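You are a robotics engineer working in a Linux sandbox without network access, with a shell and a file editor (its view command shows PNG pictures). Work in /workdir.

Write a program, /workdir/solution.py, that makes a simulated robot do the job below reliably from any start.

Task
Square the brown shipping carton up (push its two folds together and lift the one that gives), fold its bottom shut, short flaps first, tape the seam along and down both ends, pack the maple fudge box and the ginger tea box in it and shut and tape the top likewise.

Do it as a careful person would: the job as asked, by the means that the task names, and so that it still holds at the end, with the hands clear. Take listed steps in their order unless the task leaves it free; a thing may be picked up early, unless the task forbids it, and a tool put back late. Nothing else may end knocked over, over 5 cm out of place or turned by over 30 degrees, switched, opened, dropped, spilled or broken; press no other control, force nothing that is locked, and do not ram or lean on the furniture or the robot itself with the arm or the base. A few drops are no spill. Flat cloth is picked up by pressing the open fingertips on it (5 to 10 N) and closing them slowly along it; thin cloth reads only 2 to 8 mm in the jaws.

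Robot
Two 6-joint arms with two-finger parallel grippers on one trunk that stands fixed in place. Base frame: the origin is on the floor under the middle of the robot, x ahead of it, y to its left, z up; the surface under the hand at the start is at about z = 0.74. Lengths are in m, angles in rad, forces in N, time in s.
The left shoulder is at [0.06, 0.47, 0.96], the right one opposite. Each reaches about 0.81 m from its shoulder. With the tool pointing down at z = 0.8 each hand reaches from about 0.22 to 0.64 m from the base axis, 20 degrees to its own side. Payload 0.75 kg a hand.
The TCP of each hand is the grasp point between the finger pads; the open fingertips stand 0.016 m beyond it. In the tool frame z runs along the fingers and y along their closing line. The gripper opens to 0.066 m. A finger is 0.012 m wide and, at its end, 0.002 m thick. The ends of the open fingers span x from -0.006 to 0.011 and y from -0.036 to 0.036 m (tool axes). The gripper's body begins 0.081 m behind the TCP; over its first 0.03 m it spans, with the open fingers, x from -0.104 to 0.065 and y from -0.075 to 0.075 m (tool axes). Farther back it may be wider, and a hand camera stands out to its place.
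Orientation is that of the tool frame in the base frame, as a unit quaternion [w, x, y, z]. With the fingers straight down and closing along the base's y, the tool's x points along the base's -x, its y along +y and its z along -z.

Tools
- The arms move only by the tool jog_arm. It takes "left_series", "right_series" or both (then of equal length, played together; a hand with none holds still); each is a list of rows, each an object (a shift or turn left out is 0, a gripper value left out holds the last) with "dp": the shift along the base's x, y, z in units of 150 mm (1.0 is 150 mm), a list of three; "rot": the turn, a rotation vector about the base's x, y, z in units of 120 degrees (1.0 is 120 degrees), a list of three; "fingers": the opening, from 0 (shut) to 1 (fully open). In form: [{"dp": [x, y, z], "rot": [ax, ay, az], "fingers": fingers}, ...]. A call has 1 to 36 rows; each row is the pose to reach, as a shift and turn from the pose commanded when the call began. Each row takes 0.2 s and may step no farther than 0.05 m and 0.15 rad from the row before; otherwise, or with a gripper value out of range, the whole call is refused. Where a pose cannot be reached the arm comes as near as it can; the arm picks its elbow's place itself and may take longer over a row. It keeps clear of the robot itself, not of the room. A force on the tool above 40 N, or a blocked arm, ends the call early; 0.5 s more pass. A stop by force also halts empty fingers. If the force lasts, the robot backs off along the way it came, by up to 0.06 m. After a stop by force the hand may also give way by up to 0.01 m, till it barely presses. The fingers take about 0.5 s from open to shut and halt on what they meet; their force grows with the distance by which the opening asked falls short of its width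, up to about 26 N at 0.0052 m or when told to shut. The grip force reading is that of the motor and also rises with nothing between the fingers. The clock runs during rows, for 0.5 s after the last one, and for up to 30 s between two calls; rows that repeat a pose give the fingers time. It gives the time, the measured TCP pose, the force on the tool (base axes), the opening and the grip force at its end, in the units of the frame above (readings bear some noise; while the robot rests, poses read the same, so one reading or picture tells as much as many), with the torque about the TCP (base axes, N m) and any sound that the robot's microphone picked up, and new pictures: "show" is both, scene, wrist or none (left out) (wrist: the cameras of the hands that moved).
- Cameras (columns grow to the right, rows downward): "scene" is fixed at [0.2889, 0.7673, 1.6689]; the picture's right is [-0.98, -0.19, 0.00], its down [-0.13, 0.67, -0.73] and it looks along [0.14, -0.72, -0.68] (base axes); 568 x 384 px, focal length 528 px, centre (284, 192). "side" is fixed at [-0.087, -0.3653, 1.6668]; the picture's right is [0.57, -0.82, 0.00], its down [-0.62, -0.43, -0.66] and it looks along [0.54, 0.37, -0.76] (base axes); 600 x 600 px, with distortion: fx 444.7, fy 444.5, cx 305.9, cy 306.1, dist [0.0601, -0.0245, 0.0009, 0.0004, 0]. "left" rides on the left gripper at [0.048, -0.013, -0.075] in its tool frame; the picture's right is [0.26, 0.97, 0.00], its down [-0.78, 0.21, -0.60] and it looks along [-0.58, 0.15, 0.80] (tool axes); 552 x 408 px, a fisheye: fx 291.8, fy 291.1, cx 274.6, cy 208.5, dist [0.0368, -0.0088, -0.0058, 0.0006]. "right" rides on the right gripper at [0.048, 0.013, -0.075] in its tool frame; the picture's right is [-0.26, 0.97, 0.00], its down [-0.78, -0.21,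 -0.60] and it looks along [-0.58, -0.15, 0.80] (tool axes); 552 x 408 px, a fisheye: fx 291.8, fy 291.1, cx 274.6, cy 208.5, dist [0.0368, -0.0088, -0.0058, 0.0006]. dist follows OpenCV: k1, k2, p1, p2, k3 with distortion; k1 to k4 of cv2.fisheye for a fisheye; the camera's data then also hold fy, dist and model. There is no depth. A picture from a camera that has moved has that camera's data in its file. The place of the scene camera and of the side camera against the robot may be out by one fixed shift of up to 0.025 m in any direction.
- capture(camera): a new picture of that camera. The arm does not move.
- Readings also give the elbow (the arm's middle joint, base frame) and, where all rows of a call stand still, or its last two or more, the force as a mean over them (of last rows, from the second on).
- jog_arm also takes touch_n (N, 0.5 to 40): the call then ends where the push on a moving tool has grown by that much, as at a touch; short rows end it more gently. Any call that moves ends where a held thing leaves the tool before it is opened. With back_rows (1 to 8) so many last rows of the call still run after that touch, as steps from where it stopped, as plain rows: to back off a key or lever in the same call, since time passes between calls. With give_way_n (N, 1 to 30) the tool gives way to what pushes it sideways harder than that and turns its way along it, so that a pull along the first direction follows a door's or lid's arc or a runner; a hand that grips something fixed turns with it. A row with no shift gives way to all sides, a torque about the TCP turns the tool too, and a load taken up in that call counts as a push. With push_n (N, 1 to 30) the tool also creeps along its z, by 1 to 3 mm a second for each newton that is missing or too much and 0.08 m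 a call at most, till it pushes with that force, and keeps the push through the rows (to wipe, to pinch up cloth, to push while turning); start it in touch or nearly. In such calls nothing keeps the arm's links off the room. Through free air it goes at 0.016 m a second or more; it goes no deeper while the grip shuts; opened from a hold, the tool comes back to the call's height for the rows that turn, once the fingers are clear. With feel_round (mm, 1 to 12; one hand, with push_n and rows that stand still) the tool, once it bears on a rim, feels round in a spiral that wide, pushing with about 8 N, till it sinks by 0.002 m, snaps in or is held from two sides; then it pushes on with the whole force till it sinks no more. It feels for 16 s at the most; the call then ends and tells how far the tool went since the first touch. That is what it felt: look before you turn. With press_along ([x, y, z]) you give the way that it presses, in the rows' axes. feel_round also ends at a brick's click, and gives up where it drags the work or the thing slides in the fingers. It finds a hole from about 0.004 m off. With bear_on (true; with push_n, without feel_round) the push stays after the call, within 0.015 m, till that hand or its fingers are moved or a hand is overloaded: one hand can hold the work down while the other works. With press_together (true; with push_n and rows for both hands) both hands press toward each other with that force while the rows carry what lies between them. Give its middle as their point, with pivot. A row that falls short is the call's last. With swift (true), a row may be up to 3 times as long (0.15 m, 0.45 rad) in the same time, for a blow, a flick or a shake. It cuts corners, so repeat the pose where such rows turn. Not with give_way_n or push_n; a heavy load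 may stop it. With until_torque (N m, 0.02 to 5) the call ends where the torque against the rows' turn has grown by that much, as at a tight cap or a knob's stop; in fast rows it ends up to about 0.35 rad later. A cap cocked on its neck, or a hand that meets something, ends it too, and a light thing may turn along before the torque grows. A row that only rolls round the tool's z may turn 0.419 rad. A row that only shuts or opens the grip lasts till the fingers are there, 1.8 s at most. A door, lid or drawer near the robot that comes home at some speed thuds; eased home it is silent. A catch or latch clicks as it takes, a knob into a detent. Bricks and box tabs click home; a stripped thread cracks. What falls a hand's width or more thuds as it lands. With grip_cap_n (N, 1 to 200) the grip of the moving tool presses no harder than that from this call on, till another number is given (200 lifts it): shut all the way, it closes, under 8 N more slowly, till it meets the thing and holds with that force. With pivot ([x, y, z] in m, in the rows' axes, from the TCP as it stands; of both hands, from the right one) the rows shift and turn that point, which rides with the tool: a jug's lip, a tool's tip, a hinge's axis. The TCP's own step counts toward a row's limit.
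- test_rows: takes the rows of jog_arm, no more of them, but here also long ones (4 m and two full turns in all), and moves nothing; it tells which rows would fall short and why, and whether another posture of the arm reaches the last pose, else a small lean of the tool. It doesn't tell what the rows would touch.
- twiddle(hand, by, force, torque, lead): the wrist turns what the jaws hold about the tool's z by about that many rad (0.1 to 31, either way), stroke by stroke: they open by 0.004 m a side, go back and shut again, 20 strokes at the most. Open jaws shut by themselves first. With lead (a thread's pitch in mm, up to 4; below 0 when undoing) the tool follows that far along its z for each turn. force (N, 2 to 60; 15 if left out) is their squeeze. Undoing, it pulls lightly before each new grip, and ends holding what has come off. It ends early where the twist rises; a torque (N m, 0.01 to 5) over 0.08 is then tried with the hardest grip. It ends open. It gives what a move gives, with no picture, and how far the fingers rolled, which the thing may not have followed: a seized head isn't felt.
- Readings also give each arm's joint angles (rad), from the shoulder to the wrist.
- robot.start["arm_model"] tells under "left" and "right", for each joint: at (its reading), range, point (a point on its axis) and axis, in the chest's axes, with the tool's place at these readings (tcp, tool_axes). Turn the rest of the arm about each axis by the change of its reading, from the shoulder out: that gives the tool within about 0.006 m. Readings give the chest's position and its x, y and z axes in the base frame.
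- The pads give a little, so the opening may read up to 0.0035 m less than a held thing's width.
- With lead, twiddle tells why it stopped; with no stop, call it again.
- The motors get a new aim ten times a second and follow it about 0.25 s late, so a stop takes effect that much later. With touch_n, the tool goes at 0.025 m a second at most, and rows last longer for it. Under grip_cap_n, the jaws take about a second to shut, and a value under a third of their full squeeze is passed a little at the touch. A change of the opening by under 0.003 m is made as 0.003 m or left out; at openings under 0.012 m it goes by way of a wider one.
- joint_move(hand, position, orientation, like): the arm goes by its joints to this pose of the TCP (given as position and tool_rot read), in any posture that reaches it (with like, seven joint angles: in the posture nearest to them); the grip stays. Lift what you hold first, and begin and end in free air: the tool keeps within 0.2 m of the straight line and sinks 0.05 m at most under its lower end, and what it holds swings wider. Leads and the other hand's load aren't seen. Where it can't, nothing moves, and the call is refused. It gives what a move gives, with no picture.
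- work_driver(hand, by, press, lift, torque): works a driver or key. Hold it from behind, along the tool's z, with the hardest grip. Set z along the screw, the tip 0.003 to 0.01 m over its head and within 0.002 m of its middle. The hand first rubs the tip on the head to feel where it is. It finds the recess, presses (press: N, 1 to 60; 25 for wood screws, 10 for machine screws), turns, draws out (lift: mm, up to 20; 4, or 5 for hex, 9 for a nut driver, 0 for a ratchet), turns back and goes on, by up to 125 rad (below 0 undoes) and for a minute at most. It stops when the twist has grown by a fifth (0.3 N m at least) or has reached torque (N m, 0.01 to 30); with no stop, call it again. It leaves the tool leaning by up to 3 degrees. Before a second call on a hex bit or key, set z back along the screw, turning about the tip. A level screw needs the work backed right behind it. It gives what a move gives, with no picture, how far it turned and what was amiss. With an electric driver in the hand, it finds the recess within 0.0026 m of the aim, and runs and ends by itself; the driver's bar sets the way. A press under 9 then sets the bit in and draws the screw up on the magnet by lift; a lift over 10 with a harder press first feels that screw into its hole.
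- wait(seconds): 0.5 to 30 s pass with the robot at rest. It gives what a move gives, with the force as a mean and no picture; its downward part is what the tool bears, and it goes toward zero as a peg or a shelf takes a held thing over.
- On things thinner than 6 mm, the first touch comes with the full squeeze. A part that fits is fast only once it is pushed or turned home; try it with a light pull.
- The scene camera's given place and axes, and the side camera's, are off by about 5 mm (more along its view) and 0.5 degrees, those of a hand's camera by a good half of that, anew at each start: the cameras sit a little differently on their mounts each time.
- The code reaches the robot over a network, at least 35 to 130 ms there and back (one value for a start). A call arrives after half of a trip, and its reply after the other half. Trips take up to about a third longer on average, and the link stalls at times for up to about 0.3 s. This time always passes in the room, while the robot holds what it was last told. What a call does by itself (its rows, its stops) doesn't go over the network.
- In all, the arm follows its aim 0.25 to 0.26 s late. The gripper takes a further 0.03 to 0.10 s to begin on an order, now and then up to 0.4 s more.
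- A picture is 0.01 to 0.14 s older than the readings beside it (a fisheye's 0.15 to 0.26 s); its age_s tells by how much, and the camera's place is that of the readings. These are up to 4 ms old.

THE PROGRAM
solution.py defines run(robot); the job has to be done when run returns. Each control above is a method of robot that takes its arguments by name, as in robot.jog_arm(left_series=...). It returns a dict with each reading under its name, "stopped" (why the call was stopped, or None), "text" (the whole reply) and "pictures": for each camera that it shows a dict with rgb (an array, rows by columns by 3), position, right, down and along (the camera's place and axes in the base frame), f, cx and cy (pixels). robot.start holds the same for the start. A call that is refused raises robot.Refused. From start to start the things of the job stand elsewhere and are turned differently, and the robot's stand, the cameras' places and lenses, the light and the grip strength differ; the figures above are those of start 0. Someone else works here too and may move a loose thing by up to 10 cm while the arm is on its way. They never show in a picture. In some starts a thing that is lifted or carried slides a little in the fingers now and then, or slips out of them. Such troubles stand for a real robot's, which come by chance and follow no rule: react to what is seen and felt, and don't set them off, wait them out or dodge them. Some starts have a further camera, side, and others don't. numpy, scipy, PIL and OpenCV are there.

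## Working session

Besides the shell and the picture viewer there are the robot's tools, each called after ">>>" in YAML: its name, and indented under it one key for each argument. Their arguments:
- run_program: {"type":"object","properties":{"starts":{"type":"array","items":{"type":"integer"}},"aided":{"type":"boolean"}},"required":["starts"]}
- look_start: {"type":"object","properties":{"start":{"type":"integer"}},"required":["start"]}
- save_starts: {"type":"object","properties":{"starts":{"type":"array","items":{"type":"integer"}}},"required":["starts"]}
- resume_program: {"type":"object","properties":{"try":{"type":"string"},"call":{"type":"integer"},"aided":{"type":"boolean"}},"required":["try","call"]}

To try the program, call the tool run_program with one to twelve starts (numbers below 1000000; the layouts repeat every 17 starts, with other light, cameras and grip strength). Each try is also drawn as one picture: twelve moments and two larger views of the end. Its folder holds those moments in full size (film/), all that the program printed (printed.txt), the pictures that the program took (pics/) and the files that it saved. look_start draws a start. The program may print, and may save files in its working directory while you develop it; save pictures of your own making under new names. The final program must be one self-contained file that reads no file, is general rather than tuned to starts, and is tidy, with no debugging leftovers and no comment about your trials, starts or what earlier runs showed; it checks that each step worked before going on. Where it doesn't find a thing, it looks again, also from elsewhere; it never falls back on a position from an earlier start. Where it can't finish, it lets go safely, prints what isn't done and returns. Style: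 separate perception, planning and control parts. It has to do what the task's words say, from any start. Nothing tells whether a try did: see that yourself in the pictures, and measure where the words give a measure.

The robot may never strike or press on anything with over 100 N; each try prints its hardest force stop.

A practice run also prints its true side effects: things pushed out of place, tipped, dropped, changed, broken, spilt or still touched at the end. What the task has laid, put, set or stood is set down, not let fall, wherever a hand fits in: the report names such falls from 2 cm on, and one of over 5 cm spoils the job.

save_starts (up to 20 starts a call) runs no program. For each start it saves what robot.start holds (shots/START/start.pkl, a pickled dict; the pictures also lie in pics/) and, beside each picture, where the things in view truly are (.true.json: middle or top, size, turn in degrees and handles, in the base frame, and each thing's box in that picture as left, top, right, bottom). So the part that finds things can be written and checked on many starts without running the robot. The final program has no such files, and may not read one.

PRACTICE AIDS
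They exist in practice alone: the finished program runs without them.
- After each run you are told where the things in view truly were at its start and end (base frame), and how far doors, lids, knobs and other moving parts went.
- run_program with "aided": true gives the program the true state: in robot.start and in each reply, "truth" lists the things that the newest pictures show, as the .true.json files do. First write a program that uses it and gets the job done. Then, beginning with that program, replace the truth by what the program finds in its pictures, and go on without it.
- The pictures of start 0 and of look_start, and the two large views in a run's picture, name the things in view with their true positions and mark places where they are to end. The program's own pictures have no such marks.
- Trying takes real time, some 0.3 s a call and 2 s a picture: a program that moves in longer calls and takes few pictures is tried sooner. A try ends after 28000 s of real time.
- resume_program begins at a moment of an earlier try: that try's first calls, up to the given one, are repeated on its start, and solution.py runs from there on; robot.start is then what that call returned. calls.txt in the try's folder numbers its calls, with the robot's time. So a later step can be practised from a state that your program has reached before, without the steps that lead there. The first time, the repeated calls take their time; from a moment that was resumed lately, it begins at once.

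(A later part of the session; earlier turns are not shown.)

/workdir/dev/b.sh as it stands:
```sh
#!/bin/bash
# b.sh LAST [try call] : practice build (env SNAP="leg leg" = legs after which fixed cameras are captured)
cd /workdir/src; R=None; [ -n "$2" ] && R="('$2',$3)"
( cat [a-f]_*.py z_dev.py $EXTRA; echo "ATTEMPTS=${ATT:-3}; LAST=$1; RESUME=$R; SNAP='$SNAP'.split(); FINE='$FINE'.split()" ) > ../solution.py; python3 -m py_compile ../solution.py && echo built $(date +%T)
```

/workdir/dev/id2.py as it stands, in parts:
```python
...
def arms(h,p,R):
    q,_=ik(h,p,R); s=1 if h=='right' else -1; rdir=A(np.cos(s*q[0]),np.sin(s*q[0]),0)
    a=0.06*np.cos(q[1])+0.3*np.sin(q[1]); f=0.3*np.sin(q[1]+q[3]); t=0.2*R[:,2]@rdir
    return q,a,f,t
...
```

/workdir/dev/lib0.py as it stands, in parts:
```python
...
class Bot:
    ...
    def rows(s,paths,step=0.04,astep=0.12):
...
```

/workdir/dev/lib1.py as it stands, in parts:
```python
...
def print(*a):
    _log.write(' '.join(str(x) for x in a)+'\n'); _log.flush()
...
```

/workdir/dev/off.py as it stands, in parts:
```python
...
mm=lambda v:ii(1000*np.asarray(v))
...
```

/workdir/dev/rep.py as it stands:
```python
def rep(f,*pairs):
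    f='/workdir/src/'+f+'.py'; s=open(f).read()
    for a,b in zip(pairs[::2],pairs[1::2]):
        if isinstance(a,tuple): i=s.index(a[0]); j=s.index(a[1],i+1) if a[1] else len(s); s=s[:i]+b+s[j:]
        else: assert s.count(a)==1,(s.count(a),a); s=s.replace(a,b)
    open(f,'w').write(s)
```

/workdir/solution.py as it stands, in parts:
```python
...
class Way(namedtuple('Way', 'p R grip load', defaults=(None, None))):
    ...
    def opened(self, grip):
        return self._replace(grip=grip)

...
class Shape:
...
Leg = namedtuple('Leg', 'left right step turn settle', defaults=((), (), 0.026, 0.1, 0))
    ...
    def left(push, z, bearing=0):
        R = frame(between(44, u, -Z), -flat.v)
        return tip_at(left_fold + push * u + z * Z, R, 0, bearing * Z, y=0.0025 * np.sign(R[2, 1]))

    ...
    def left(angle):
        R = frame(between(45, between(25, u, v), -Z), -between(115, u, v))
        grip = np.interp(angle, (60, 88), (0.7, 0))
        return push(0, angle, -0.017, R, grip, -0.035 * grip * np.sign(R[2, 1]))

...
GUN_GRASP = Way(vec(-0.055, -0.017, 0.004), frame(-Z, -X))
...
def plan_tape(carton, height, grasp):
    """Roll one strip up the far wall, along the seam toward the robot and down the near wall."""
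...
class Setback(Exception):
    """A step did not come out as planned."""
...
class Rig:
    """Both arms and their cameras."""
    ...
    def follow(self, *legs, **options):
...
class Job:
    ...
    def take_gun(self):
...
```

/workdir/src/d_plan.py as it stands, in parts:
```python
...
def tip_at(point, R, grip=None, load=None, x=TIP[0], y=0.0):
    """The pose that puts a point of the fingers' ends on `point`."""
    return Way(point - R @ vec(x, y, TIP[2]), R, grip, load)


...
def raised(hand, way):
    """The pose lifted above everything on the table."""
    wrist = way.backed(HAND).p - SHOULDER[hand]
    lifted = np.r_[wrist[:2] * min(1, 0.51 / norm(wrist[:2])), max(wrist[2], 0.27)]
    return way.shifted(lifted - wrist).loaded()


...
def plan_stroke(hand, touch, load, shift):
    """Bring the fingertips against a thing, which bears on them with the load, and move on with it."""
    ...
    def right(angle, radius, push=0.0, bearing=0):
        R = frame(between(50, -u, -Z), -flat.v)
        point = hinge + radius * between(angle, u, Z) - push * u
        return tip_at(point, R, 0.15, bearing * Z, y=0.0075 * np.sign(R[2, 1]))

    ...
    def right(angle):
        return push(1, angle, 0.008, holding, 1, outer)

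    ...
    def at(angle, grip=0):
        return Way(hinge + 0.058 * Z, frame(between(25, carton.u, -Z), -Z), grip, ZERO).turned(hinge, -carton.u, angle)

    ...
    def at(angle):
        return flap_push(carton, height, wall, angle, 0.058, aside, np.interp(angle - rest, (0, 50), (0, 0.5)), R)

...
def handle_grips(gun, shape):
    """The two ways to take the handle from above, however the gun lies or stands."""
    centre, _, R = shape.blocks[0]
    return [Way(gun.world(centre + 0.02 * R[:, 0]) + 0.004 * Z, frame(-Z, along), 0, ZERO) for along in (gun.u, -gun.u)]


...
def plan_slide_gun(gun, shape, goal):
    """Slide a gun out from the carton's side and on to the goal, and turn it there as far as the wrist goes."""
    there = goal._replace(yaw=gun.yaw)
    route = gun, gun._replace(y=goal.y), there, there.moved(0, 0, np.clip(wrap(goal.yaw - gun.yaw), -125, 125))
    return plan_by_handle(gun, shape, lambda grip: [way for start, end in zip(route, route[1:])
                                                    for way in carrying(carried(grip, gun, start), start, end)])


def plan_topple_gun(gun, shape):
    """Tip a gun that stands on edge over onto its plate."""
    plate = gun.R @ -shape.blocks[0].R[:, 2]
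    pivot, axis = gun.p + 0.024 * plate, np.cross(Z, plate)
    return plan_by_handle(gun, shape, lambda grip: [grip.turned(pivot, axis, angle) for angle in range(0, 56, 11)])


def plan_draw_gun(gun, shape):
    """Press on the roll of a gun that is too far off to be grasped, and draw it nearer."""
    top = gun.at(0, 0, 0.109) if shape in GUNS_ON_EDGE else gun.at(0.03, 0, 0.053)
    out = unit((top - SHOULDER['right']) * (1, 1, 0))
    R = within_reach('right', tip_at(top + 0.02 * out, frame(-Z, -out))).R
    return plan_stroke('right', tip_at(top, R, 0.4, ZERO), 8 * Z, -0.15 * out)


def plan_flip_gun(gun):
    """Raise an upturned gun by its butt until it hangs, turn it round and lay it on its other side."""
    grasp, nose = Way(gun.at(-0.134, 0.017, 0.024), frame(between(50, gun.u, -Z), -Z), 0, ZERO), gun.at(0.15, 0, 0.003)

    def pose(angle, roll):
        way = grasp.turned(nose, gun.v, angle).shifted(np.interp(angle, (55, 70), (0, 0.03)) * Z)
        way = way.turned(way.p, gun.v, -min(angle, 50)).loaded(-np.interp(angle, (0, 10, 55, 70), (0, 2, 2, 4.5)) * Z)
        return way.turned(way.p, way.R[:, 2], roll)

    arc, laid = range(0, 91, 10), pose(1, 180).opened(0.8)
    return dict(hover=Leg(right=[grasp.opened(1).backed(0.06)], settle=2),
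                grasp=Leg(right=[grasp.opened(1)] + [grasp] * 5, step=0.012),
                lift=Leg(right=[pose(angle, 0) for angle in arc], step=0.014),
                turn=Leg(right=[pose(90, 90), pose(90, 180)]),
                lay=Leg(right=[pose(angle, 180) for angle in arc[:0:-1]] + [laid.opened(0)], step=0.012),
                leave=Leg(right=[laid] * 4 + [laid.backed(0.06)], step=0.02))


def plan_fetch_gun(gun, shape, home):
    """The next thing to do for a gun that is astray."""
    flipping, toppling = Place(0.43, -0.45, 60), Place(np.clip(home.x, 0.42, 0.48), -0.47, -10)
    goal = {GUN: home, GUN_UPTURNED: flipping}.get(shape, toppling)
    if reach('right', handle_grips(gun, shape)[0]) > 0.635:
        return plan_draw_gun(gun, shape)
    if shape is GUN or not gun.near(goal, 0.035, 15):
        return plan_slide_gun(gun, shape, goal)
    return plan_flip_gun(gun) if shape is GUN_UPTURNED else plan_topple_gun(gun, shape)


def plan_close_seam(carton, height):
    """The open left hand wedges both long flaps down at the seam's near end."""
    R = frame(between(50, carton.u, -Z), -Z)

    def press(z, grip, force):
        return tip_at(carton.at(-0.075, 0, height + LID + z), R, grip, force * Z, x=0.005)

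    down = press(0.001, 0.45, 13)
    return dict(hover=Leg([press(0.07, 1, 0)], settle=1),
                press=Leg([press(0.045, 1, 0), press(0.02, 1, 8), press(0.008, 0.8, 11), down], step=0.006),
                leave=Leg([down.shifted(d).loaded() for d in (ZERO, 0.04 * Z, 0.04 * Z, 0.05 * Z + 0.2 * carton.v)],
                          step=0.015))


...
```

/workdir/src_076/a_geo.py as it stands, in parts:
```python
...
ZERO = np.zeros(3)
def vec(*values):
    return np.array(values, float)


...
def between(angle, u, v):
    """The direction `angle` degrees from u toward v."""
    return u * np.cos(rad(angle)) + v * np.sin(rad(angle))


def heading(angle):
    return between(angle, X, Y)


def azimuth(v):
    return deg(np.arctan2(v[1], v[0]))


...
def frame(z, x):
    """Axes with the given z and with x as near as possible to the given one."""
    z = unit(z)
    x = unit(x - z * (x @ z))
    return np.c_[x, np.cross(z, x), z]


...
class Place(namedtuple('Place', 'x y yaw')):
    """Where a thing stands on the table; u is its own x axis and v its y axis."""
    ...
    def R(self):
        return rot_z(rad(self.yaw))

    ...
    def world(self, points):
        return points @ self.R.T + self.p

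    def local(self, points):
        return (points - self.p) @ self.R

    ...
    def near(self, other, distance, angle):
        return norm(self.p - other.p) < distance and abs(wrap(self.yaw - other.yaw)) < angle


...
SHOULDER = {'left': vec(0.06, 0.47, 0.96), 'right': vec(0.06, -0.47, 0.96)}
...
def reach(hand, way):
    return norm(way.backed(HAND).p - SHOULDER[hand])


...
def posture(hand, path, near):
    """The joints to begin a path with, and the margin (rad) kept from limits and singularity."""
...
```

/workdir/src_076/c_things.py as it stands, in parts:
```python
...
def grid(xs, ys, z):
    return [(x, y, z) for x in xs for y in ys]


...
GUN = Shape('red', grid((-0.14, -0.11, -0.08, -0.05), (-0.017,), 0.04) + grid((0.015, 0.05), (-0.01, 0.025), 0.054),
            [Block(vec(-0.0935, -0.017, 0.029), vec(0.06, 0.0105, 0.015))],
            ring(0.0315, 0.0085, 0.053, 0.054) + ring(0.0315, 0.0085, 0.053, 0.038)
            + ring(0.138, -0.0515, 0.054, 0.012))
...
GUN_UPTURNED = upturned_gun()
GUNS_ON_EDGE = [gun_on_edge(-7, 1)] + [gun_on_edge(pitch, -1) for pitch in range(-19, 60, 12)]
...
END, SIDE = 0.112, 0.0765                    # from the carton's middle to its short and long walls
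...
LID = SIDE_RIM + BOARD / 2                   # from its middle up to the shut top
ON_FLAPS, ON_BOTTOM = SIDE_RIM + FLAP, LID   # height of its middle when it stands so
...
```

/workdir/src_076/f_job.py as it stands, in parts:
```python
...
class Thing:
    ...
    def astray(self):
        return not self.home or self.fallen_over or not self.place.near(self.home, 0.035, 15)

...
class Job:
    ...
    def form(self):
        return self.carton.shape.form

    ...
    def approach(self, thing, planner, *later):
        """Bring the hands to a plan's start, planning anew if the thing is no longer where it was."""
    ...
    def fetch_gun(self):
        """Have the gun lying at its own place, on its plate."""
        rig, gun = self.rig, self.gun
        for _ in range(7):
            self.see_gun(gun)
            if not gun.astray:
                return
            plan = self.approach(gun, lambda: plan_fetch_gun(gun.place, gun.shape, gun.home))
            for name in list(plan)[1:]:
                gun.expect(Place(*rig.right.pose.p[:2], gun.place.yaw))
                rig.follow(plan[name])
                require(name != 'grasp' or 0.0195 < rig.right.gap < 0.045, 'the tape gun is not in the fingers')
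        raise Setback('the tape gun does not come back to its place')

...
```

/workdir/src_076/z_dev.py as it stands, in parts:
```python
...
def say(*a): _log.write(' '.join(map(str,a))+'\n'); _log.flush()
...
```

```bash
cd /workdir; cat src/c_things.py; grep -n "^def \|^class " src/b_see.py; sed -n '/^class Shape/,/^class \|^def /p' src/b_see.py
```

```text
# ---- The things of the job, each in its own axes with z from the table up ----

# The carton's state: the angle between its walls and, once it stands, its middle's height and its flaps' angles.
Form = namedtuple('Form', 'wall height flaps', defaults=(None, (0, 0, 0, 0)))


def grid(xs, ys, z):
    return [(x, y, z) for x in xs for y in ys]


def flat_carton():
    """The folded carton about its middle, x from its left fold to its right one."""
    def top(x, y):
        return x - 0.185, y, min(0.0122, 0.007 + 0.035 * x)

    marks = [(top(0.15, a), top(0.15, b), True) for a, b in ((-0.118, -0.055), (-0.042, 0.042), (0.055, 0.118))]
    for side in (-1, 1):
        for start, end, crease, fold in ((0.008, 0.144, 0.047, 0.002), (0.156, 0.362, 0.0505, 0.368)):
            marks += [(top(start, side * crease), top(end, side * crease), True),
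                      (top(start, side * (crease + 0.0762)), top(end, side * (crease + 0.0762)), False),
                      (top(fold, side * 0.055), top(fold, side * 0.12), False)]
    return Shape('brown', grid((-0.15, -0.08, 0, 0.08, 0.15), (-0.09, 0, 0.09), 0.01), [], marks, Form(2))


def treat_box(size, colour):
    half = vec(*size) / 2
    spots = grid(np.linspace(-0.8, 0.8, 4) * half[0], (0.009 - half[1], half[1] - 0.009), size[2] + 0.004)
    return Shape(colour, spots, [Block(vec(0, 0, half[2] + 0.004), half)])


FLAT = flat_carton()
TRAY = Shape('green', grid((-0.092, 0.092), np.linspace(-0.12, 0.12, 5), 0.004)
             + grid((-0.04, 0.04), (-0.12, 0.12), 0.004), [Block(vec(0, 0, 0.0055), vec(0.105, 0.135, 0.0055))])
FUDGE, FUDGE_TOPPLED = treat_box((0.135, 0.048, 0.072), 'orange'), treat_box((0.135, 0.072, 0.048), 'orange')
TEA, TEA_TOPPLED = treat_box((0.125, 0.052, 0.070), 'purple'), treat_box((0.125, 0.070, 0.052), 'purple')


def polygon(corners):
    return [(a, b, False) for a, b in zip(corners, np.roll(corners, 1, 0))]


def ring(x, y, z, radius):
    angles = np.linspace(0, 360, int(radius / 0.0015), endpoint=False)
    return polygon([vec(x, y, z) + radius * heading(angle) for angle in angles])


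def leaflet():
    """The leaning instruction sheet with its boldest drawings, about the middle of its foot."""
    sheet = np.array([X, between(31, Z, Y)]) / 1000
    box = np.array([(5, 78), (36, 103), (97, 80), (97, 54), (69, 28), (6, 51)])
    outlines = ([(-215, -3), (215, -3), (215, 302), (-215, 302)], box, box - (104, 0),
                [(-199, 232), (-114, 200), (-114, 140), (-199, 173)], [(109, 30), (201, 30), (201, 91), (109, 91)])
    spots = [(x, s) for x in (-160, -60, 40, 140) for s in (12, 125, 262)]
    return Shape('white', spots @ sheet, [], [mark for corners in outlines for mark in polygon(corners @ sheet)])


LEAFLET = leaflet()
GUN = Shape('red', grid((-0.14, -0.11, -0.08, -0.05), (-0.017,), 0.04) + grid((0.015, 0.05), (-0.01, 0.025), 0.054),
            [Block(vec(-0.0935, -0.017, 0.029), vec(0.06, 0.0105, 0.015))],
            ring(0.0315, 0.0085, 0.053, 0.054) + ring(0.0315, 0.0085, 0.053, 0.038)
            + ring(0.138, -0.0515, 0.054, 0.012))


def upturned_gun():
    """The gun lying on its roll, with its side plate uppermost."""
    plate = np.array([(-45, 35, 49), (-49, -20, 49), (59, -17, 56), (138, 52, 62), (136, 61, 62)]) / 1000
    roll = [mark for radius in (0.038, 0.054) for mark in ring(0.03, -0.005, 0.052, radius) if mark[0][1] < -0.02]
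    spots = grid((-0.14, -0.12, -0.1, -0.08), (0.017,), 0.03) + grid((0.02, 0.04), (-0.03,), 0.052)
    handle = Block(vec(-0.1015, 0.017, 0.021), vec(0.052, 0.0105, 0.015), rot_y(-0.07))
    return Shape('red', spots, [handle], polygon(plate) + roll)


def gun_on_edge(pitch, plate_side):
    """The gun standing on edge with its butt raised by `pitch`, about its roll; its plate is toward y or -y."""
    R = rot_y(rad(pitch)) @ rot(X * rad(90 * plate_side))

    def placed(points):
        return (np.array(points) - (0.0315, 0.0085, 0.029)) @ R.T + 0.055 * Z

    rims = [placed(mark[:2]) for z in (0.005, 0.053) for mark in ring(0.0315, 0.0085, z, 0.054)]
    plate = placed([(-0.045, -0.035, 0), (0.136, -0.061, 0)])
    roller = placed([(0.138, -0.0515, 0.004), (0.138, -0.0515, 0.054)])
    lines = [rim for rim in rims if rim[0, 2] > 0.06] + [plate, roller + 0.012 * X, roller - 0.012 * X]
    centre, half, _ = GUN.blocks[0]
    return Shape('red', placed(grid((-0.14, -0.11, -0.08, -0.05), (-0.017,), 0.029)), [Block(placed(centre), half, R)],
                 [(*line, False) for line in lines])


GUN_UPTURNED = upturned_gun()
GUNS_ON_EDGE = [gun_on_edge(-7, 1)] + [gun_on_edge(pitch, -1) for pitch in range(-19, 60, 12)]

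BOARD, FLAP = 0.0035, 0.0755
END, SIDE = 0.112, 0.0765                    # from the carton's middle to its short and long walls
END_RIM, SIDE_RIM = 0.047, 0.0505            # from its middle up to their flaps' creases
LID = SIDE_RIM + BOARD / 2                   # from its middle up to the shut top
ON_FLAPS, ON_BOTTOM = SIDE_RIM + FLAP, LID   # height of its middle when it stands so
WALLS = ((-X, END, END_RIM, SIDE), (X, END, END_RIM, SIDE), (-Y, SIDE, SIDE_RIM, END), (Y, SIDE, SIDE_RIM, END))
OPEN, CREASED, SHUT = (0, 0, 0, 0), (87, 87, 42, 42), (90, 90, 90, 90)


def panel(edge, along, length, across, half_width):
    """A piece of board that extends from the middle of one of its edges."""
    return Block(edge + along * length / 2, vec(length / 2, half_width, 1e-4),
                 np.c_[along, across, np.cross(along, across)])


def lying_tube(angle):
    """The flat carton with its short walls raised to the given angle."""
    rise = between(angle, X, Z)
    foot = vec(-0.185, 0, BOARD / 2)
    top = foot + 2 * SIDE * rise
    blocks = [panel(corner, X, 2 * END, Y, ON_FLAPS) for corner in (foot, top)]
    blocks += [panel(corner, rise, 2 * SIDE, Y, END_RIM + FLAP) for corner in (foot, foot + 2 * END * X)]
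    creases = [(top + (0.005, y, 0.002), top + (0.22, y, 0.002), True) for y in (-SIDE_RIM, SIDE_RIM)]
    return Shape('brown', top + grid((0.03, 0.11, 0.19), (-0.09, 0, 0.09), 0), blocks, creases, Form(angle))


def standing_carton(height, flaps, wall=90):
    """The carton with x along its seam; blocks 0-3 are the upper flaps, folded by the given angles."""
    across = heading(wall)
    upper, walls = [], []
    for angle, (out, distance, rim, half) in zip(flaps, WALLS):
        foot = distance * (out[0] * X + out[1] * across)
        along = out[0] * across - out[1] * X
        flap = between(angle, Z, np.cross(Z, along))
        upper.append(panel(foot + (height + rim) * Z, flap, FLAP + BOARD / 2, along, half - 0.003))
        walls.append(panel(foot, Z, height + rim, along, half))
    spots = grid((-0.1, 0, 0.1), (-0.07, 0.07), height + LID)
    return Shape('brown', spots, upper + walls, form=Form(wall, height, flaps))


def taped_carton(height):
    top = height + LID
    box = Block(vec(0, 0, top / 2), vec(END + BOARD / 2, SIDE + BOARD / 2, top / 2))
    return Shape('brown', grid((-0.1, 0, 0.1), (-0.07, 0.07), top), [box], form=Form(90, height, SHUT))


def carton_shape(form):
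    if form.height:
        return standing_carton(form.height, form.flaps, form.wall)
    return lying_tube(form.wall) if form.wall > 6 else FLAT


def measure_walls(views, seen):
    form = seen.shape.form
    return best(fit(views, carton_shape(form._replace(wall=form.wall + more)), seen.place) for more in range(-4, 5, 2))


def measure_flaps(views, seen, least=0):
    """The sighting with the long flaps at the angles seen; one that does not show keeps the angle expected."""
    form, angles = seen.shape.form, np.arange(least, 91, 2)
    if tape_cover(views, seen.place, form.height):
        return fit(views, taped_carton(form.height), seen.place)

    def evidence(view, shape, flap):
        edges = shape.edges(view, seen.place)
        borne, shown = support(view, edges, seen.place)
        return (borne - 0.35 * shown)[edges.part == flap].sum()

    for i in (2, 3):
        forms = [form._replace(flaps=(*form.flaps[:i], angle, *form.flaps[i + 1:])) for angle in angles]
        scores = [sum(evidence(view, shape, i) for view in views) for shape in map(carton_shape, forms)]
        form = forms[np.argmax(scores + 2 * np.exp(-((angles - form.flaps[i]) / 10) ** 2))]
    return fit(views, carton_shape(form), seen.place)


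def short_flap_down(view, place, height):
    """Whether the dark finger that holds the nearer short flap down shows above that flap."""
    lines = [grid([x], np.linspace(0, 0.04, 15), height + END_RIM + z) for x, z in ((-0.05, 0.018), (-0.1, 0))]
    finger, flap = sample(view.hsv, view.project(place.world(lines)))[..., 2]
    return finger.min() < 0.6 * np.median(flap)


def tape_cover(views, place, height):
    """The share of a flat lid's seam with tape on both its sides; tape is more vivid than the board."""
    lid = np.reshape(grid(np.linspace(-0.095, 0.095, 20), (-0.055, -0.007, 0.007, 0.055), height + LID), (20, 4, 3))
    taped = []
    for view in views:
        pixels = view.project(place.world(lid))
        saturation = sample(view.hsv, pixels)[..., 1]
        bare = np.median(saturation[:, [0, 3]])
        taped.append(((saturation > bare + 0.1) & (sample(view.free, pixels) > 0))[:, 1:3].all(1))
    return np.any(taped, 0).mean() if np.all(taped, 0).mean() > 0.4 else 0.0


def tail_cover(view, place, height, end):
    """The share of an end wall's upper half that has tape down its middle."""
    wall = [[(end * (END + BOARD / 2), y, height + z) for y in (-0.055, -0.045, -0.007, 0.007, 0.045, 0.055)]
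            for z in np.linspace(0.004, 0.038, 10)]
    saturation = sample(view.hsv, view.project(place.world(wall)))[..., 1]
    return np.mean(saturation[:, 2:4].mean(1) > np.median(saturation[:, [0, 1, 4, 5]], 1) + 0.05)


def red_outline(margin):
    """Points about the gun's middle that lie by this margin outside the edges of its red handle and hub."""
    sides = grid(np.linspace(-0.13, -0.075, 8), -0.0158 + (0.0106 + margin) * vec(-1, 1), 0.013)
    end = grid([-0.0345 + 2 * margin], np.linspace(-0.021, -0.013, 12), 0.014)
    hub = [vec(0.026, 0.0095, 0.025) + (0.038 + 2.5 * margin) * heading(angle) for angle in range(0, 360, 15)]
    return np.array(sides + end + hub)


def gun_seat(view, grasp):
    """The tool's pose in the held gun's axes, which may have slid and swivelled away from the planned grasp."""
    red, green, blue = cv2.split(view.rgb)
    redness = ((red - 2 * green + blue) / (red + green + blue + 30)).clip(0, 0.16)
    random, slips = np.random.default_rng(0), np.outer((0, 0, 0, -0.03, -0.055, -0.08), (1, 0, 0, 0))
    for margin, spread in ((0.003, 1), (0.002, 0.3), (0.001, 0.12), (0.0007, 0.05), (0.0007, 0.02)):
        slips = random.choice(slips, 6000) + random.normal(size=(6000, 4)) * spread * (0.015, 0, 0.01, 0.1)
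        points, axes = grasp.p + slips[:, None, :3], Rotation.from_rotvec(slips[:, 3:] * Y).as_matrix() @ grasp.R
        inside, outside = (sample(redness, view.project_held((red_outline(m) - points) @ axes))
                           for m in (-margin, margin))
        slips = slips[np.argsort((outside - inside).mean(1) + 0.05 * abs(slips[:, 3]))[:30]]
    slip = np.median(slips, 0)
    return Way(grasp.p + slip[:3], rot_y(slip[3]) @ grasp.R)
23:def sample(image, pixels):
30:def blur(image, sigma):
34:def hidden(points, eye, blocks):
44:class Calibration:
65:class View:
166:class Shape:
199:def robust(misfit, weights, scale):
204:def support(view, edges, place):
211:def agreement(view, shape, place):
217:def refine(views, shape, place):
229:def candidates(view, shape, guess, span, turn):
270:def fit(views, shape, place):
275:def best(sightings):
279:def locate(views, shape, guess, span, turn):
289:def calibrate(arms, views, sightings):
class Shape:
    """A thing in its own axes: solid blocks, marks (start, end, dark) and spots of its colour."""

    def __init__(self, colour, spots, blocks, marks=(), form=None):
        self.colour, self.spots, self.blocks, self.marks = colour, np.array(spots, float), blocks, marks
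        self.form = form

    def _segments(self, eye):
        for part, (centre, half, R) in enumerate(self.blocks):
            seen_from = (eye - centre) @ R
            for i, j, k in ((0, 1, 2), (1, 2, 0), (2, 0, 1)):
                for sj, sk in ((1, 1), (1, -1), (-1, 1), (-1, -1)):
                    faces = int(sj * seen_from[j] > half[j]) + int(sk * seen_from[k] > half[k])
                    middle = centre + sj * half[j] * R[:, j] + sk * half[k] * R[:, k]
                    if faces == 1 or faces == 2 and min(half[j], half[k]) > 0.008:
                        yield middle - half[i] * R[:, i], middle + half[i] * R[:, i], False, part
        for start, end, dark in self.marks:
            yield vec(*start), vec(*end), dark, -1

    def edges(self, view, place, eye=None):
        """Points on the edges that show when the thing stands at `place`."""
        eye = view.camera()[0] if eye is None else eye
        rows = []
        for start, end, dark, part in self._segments(place.local(eye)):
            count = int(norm(end - start) / 0.009)
            rows += [(start + (end - start) * (i + 0.5) / count, end - start, dark, part) for i in range(count)]
        points, tangents, dark, part = map(np.array, zip(*rows))
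        shown = ~hidden(points, place.local(eye), self.blocks) & ~hidden(place.world(points), eye, [STAND])
        shown[0] |= not shown.any()
        tangents = tangents / norm(tangents, axis=1, keepdims=True)
        return Edges(points[shown], tangents[shown], dark[shown], part[shown])


def robust(misfit, weights, scale):
```

```bash
cd /workdir; for f in runs/0{58,59,6[0-79],70,75}_start*/log.txt; do grep -B1 -A1 "right hand): the held thing left" $f | head -3 | cut -c1-70 | tr -s ' ' | tr '\n' '|' | sed "s#^#${f:5:12} #"; grep -q "right hand): the held thing left" $f && echo; done; grep -l "has left the fingers" runs/*/log.txt; sed -n 262,275p runs/076_start44/calls.txt | tr '\n' ';'
```

```text
058_start4/l STEP 7 close_seam call 174 t 302| ! 175 heard: thud | stopped in row 9 (right hand): the held thing | 175 bring r(0,0,0)g0.0 |
062_start13/ STEP 9 return_gun call 236 t 446| ! 237 stopped in row 16 (right hand): the held thing left the tool| 237 bring r(0,0,0)g0.0 |
063_start3/l  172 grasp r(-1,0,1)g21.6 slip(4,2,-1)(0,0,0)| ! 173 stopped in row 21 (right hand): the held thing left the tool| 173 lift r(0,0,0)g0.0 |
066_start2/l SETBACK 528 Setback while trying to tape the top: the tape tore off to| ! 531 heard: snap, thud | stopped in row 15 (right hand): the held| 531 leave r(0,0,0)g0.0 |
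066_start3/l  290 leave r(0,-1,1)g22.4 slip(6,1,-1)(5,1,0)| ! 293 heard: thud | stopped in row 5 (right hand): the held thing | 293 bring r(0,0,0)g0.0 |
069_start5/l  455 hang r(1,2,0)g21.8 slip(-5,-3,7)(0,0,0)0.0 Fl30| ! 458 heard: thud | stopped in row 8 (right hand): the held thing | 458 bring r(0,0,0)g0.0 |
070_start17/  243 bring r(-3,2,6)g21.6 slip(-5,-2,3)(6,0,3)-0.0| ! 246 heard: thud | stopped in row 20 (right hand): the held thing| 246 behind r(0,0,0)g0.0 C(429,-66,866) az-4 w88 b(90,90,89,90) t(0|
070_start30/  260 tear r(0,-4,-5)g21.6 slip(9,-5,4)(8,1,5)-0.1| ! 261 heard: thud | stopped in row 18 (right hand): the held thing| 261 leave r(0,0,0)g0.0 |
075_start32/  484 tear r(2,-1,-4)g23.1 slip(9,-15,-2)(6,2,1)0.1| ! 485 heard: thud | stopped in row 14 (right hand): the held thing| 485 leave r(0,0,0)g0.0 |
262 497.9 s jog_arm;263 500.1 s jog_arm;264 502.3 s jog_arm;265 504.6 s jog_arm;266 508.6 s jog_arm;267 513.2 s jog_arm;268 515.4 s jog_arm;269 517.4 s jog_arm;270 520.4 s jog_arm;271 522.1 s jog_arm;272 524.9 s joint_move;273 526.7 s joint_move;274 528.2 s jog_arm;275 529.3 s wait;
```

```bash
cd /workdir/dev; cat > /tmp/p.py <<'E'
from rep import rep
rep('d_plan',
('def plan_draw_gun(gun, shape):','def plan_flip_gun(gun):'),
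'''def clearance(way, carton, height):
    """How far the gripper's fingers, rail, cameras and wrist stay off the carton."""
    body = (grid((-0.026, 0.026), (-0.06, 0.06), -0.05) + grid((-0.03, 0.03), np.linspace(-0.075, 0.075, 7), -0.081)
            + grid((-0.104, -0.07, 0.065), (-0.025, 0.025), -0.081) + grid((-0.03, 0.03), (-0.03, 0.03), -0.15))
    return (abs(carton.local(way.p + body @ way.R.T)) - (END, SIDE, height + LID)).max(1).min()


def plan_draw_gun(gun, shape, carton, height):
    """Press on the roll of a gun whose handle cannot be grasped, and draw it away from the carton or nearer."""
    top = gun.at(0, 0, 0.109) if shape in GUNS_ON_EDGE else gun.at(0.03, 0, 0.053)
    inward = azimuth(SHOULDER['right'] - top)

    def merit(way):
        return (min(clearance(way, carton, height), 0.03) + min(0.565 - reach('right', way), 0)
                - 0.02 * way.R[2, 2] + 0.004 * way.R[:, 0] @ heading(inward))

    sides = [heading(inward + aside) for aside in range(-30, 91, 10)]
    touch = max((tip_at(top, frame(-between(lean, Z, side), side), 0.4, ZERO)
                 for side in sides for lean in range(0, 46, 3)), key=merit)
    return plan_stroke('right', touch, 8 * Z, 0.15 * heading(-95 if gun.y > carton.y - SIDE - 0.15 else inward))


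def plan_flip_gun(gun):''',
('def plan_fetch_gun(gun, shape, home):','def plan_close_seam('),
'''def plan_fetch_gun(gun, shape, home, carton, height):
    """The next thing to do for a gun that is astray."""
    flipping, toppling = Place(0.43, -0.45, 60), Place(np.clip(home.x, 0.42, 0.48), -0.47, -10)
    goal = {GUN: home, GUN_UPTURNED: flipping}.get(shape, toppling)
    slide = plan_slide_gun(gun, shape, goal)
    if reach('right', handle_grips(gun, shape)[0]) > 0.635 or clearance(slide['grasp'].right[0], carton, height) < 0.01:
        return plan_draw_gun(gun, shape, carton, height)
    if shape is GUN or not gun.near(goal, 0.035, 15):
        return slide
    return plan_flip_gun(gun) if shape is GUN_UPTURNED else plan_topple_gun(gun, shape)


def plan_close_seam(''')
rep('f_job','''            plan = self.approach(gun, lambda: plan_fetch_gun(gun.place, gun.shape, gun.home))
''','''            plan = self.approach(gun, lambda: plan_fetch_gun(gun.place, gun.shape, gun.home,
                                                             self.carton.place, self.form.height))
''')
E
cat rep.py; PYTHONPATH=. python3 /tmp/p.py; grep -n "def plan_flip_gun\|def plan_close_seam" ../src/d_plan.py; head -12 off.py
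```

```text
def rep(f,*pairs):
    f='/workdir/src/'+f+'.py'; s=open(f).read()
    for a,b in zip(pairs[::2],pairs[1::2]):
        if isinstance(a,tuple): i=s.index(a[0]); j=s.index(a[1],i+1) if a[1] else len(s); s=s[:i]+b+s[j:]
        else: assert s.count(a)==1,(s.count(a),a); s=s.replace(a,b)
    open(f,'w').write(s)
385:def plan_flip_gun(gun):def plan_flip_gun(gun):
415:def plan_close_seam(def plan_close_seam(carton, height):
import pickle,time,sys,json,glob
for f in('a_geo','b_see','c_things','d_plan','e_ctl','f_job'): exec(compile(open(f'/workdir/src/{f}.py').read(),f,'exec'))
np.set_printoptions(precision=3,suppress=True,linewidth=200)
ii=lambda v:'('+','.join(str(int(round(x))) for x in v)+')'
mm=lambda v:ii(1000*np.asarray(v))
class FA:
    def __init__(s,h): s.hand=h; s.calibration=Calibration(h)
    def read(s,r):
        h=s.hand; q=r[h+'_tool_rot']; s.reading=Way(vec(*r[h+'_position']),Rotation.from_quat(list(q[1:])+[q[0]]).as_matrix()); s.q=inverse(h,s.reading,vec(*r[h+'_joint angles'])[[0,1,3,4,5,6]]); s.gap=r[h+'_finger_gap']
def load(run):
    D,T=pickle.load(open(f'/workdir/runs/{run}/id.pkl','rb')); A={h:FA(h) for h in SHOULDER}; V=[]
    for h,r,pic in D: A[h].read(r); V.append(View(pic,A[h])); V[-1].r=r
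```

```bash
cd /workdir/dev; sed -i 's/^def plan_flip_gun(gun):def plan_flip_gun(gun):/def plan_flip_gun(gun):/; s/^def plan_close_seam(def plan_close_seam(/def plan_close_seam(/' ../src/d_plan.py
cat > k9.py <<'E'
from off import *
C=Place(.425,-.075,-4); rnd=np.random.default_rng(1); n=0; bad=0; kinds={}
pts=np.array([(x,-.017,0) for x in(-.153,-.1,-.05)]+[(.0315,.0085,0),(.138,-.05,0)]); rr=vec(.011,.011,.011,.054,.012)
t0=time.time()
while n<250:
    g=Place(rnd.uniform(.3,.64),rnd.uniform(-.36,-.05),rnd.uniform(-180,180)); H=rnd.choice([ON_FLAPS,ON_BOTTOM]); sh=[GUN,GUN,GUN_UPTURNED,GUNS_ON_EDGE[2]][rnd.integers(4)]
    d=norm((abs(C.local(g.world(pts-(pts[3] if sh in GUNS_ON_EDGE else 0))))[:,:2]-(END,SIDE)).clip(0),axis=1)-rr
    if not 0<d.min()<.04: continue
    n+=1; p=plan_fetch_gun(g,sh,Place(.4,-.5,-10),C,H); k='draw' if 'push' in p else 'slide'
    ways=[w for l in p.values() for w in l.right]; m=posture('right',[raised('right',ways[0])]+ways,0)[1]
    first=p['push'].right[1] if k=='draw' else p['grasp'].right[0]
    c=min(clearance(w,C,H) for w in(ways[0],first)); kinds[k]=kinds.get(k,0)+1
    if c<.008 or m<.03: bad+=1; bad<16 and print(k,mm(g[:2]),'%.0f H%.0f'%(g.yaw,1e3*H),'edge'*(sh in GUNS_ON_EDGE),'c%.0f m%.2f lean%.0f az%.0f'%(1e3*c,m,deg(np.arccos(-first.R[2,2])),azimuth(first.R[:,0])))
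print(n,bad,kinds,(time.time()-t0)/n)
g=Place(.49,-.195,-150); p=plan_fetch_gun(g,GUN,Place(.4,-.5,-10),C,ON_FLAPS); f=p['push'].right[1]; print(clearance(f,C,ON_FLAPS),deg(np.arccos(-f.R[2,2])),azimuth(f.R[:,0]))
for g in Place(.62,-.4,170),Place(.75,-.4,170):
  p=plan_fetch_gun(g,GUN,Place(.4,-.5,-10),C,ON_FLAPS); f=p['push'].right[1]; print(deg(np.arccos(-f.R[2,2])),azimuth(f.R[:,0]),reach('right',f))
E
python3 k9.py
```

```text
draw (593,-133) 37 H126  c1 m0.22 lean39 az-107
draw (367,-212) -41 H126  c30 m0.01 lean27 az-144
draw (622,-62) 53 H52  c-1 m0.11 lean45 az-143
draw (618,-80) 77 H126  c-22 m0.04 lean42 az-153
draw (345,-210) -51 H126  c33 m-0.02 lean27 az-142
draw (613,-118) -137 H126  c7 m0.18 lean45 az-88
draw (609,-90) 53 H126  c-19 m0.12 lean39 az-155
draw (592,-89) -109 H126 edge c-16 m0.36 lean30 az-164
draw (621,-99) 25 H126 edge c-4 m0.34 lean33 az-137
draw (609,-97) -78 H126 edge c2 m0.32 lean45 az-106
draw (621,-60) -62 H126  c-4 m0.19 lean45 az-116
draw (624,-65) 67 H52  c-1 m0.15 lean45 az-133
draw (612,-63) 94 H126  c-29 m0.12 lean42 az-142
draw (606,-51) -46 H52  c7 m0.20 lean39 az-125
draw (599,-84) -73 H126  c-7 m0.23 lean36 az-107
250 18 {'draw': 78, 'slide': 172} 0.05790329074859619
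0.031263921824311564 39.0 -97.23735308397204
0.0 -171.93023711341945 0.5418538706655738
29.999999999999993 -173.50342428387617 0.5606738072650026
```

```bash
cd /workdir/dev; cat > x_gun2.py <<'E'

# practice only: let the gun fall beside the carton to exercise the recoveries
_steps=Job.steps; _jog0=Rig._jog; DROPS=[]
def drop_jog(self,arms,rows,**kw):
    if DROPS and self.robot.__dict__.get('leg')==DROPS[0][0] and 'right' in self.robot.job.held and len(arms)==1 and arms[0].hand=='right' and len(rows)>5:
        leg,t=DROPS.pop(0); k=int(t*len(rows)); rows=(list(rows)+[rows[-1]]*4)[:k+3]; say('   DROP',leg,k)
        _jog0(self,arms,rows[:k]+[[r[0].opened(.45)] for r in rows[k:]],**kw)
        j=self.robot.job; j.held['right']=j.held['right']._replace(put_down=lambda:0); raise Setback('dropped')
    return _jog0(self,arms,rows,**kw)
Rig._jog=drop_jog
def drop_steps(self):
    rig=self.rig; rnd=np.random.default_rng(int(abs(rig.left.reading.p[0])*1e6)+SEED)
    DROPS.extend([('behind',rnd.uniform(.3,1)),('leave',rnd.uniform(.3,.8))])
    def once(f):
        done=[]
        def g():
            if not done: done.append(1); f()
        return g
    def again():
        self.take_gun(); tp=plan_tape(self.carton.place,self.form.height,GUN_GRASP)
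        rig.follow(Leg(right=tp['leave'].right[::-1]+tp['tear'].right[-1:])); DROPS.append(('leave',rnd.uniform(.3,.8))); rig.follow(tp['leave'])
    o=_steps(self)
    return o[:7]+[('gfix',self.fetch_gun),('again',once(again))]+o[7:8]
Job.steps=drop_steps; SEED=0
E
ATT=6 EXTRA=../dev/x_gun2.py ./b.sh 30
```

```text
built 11:20:04
```

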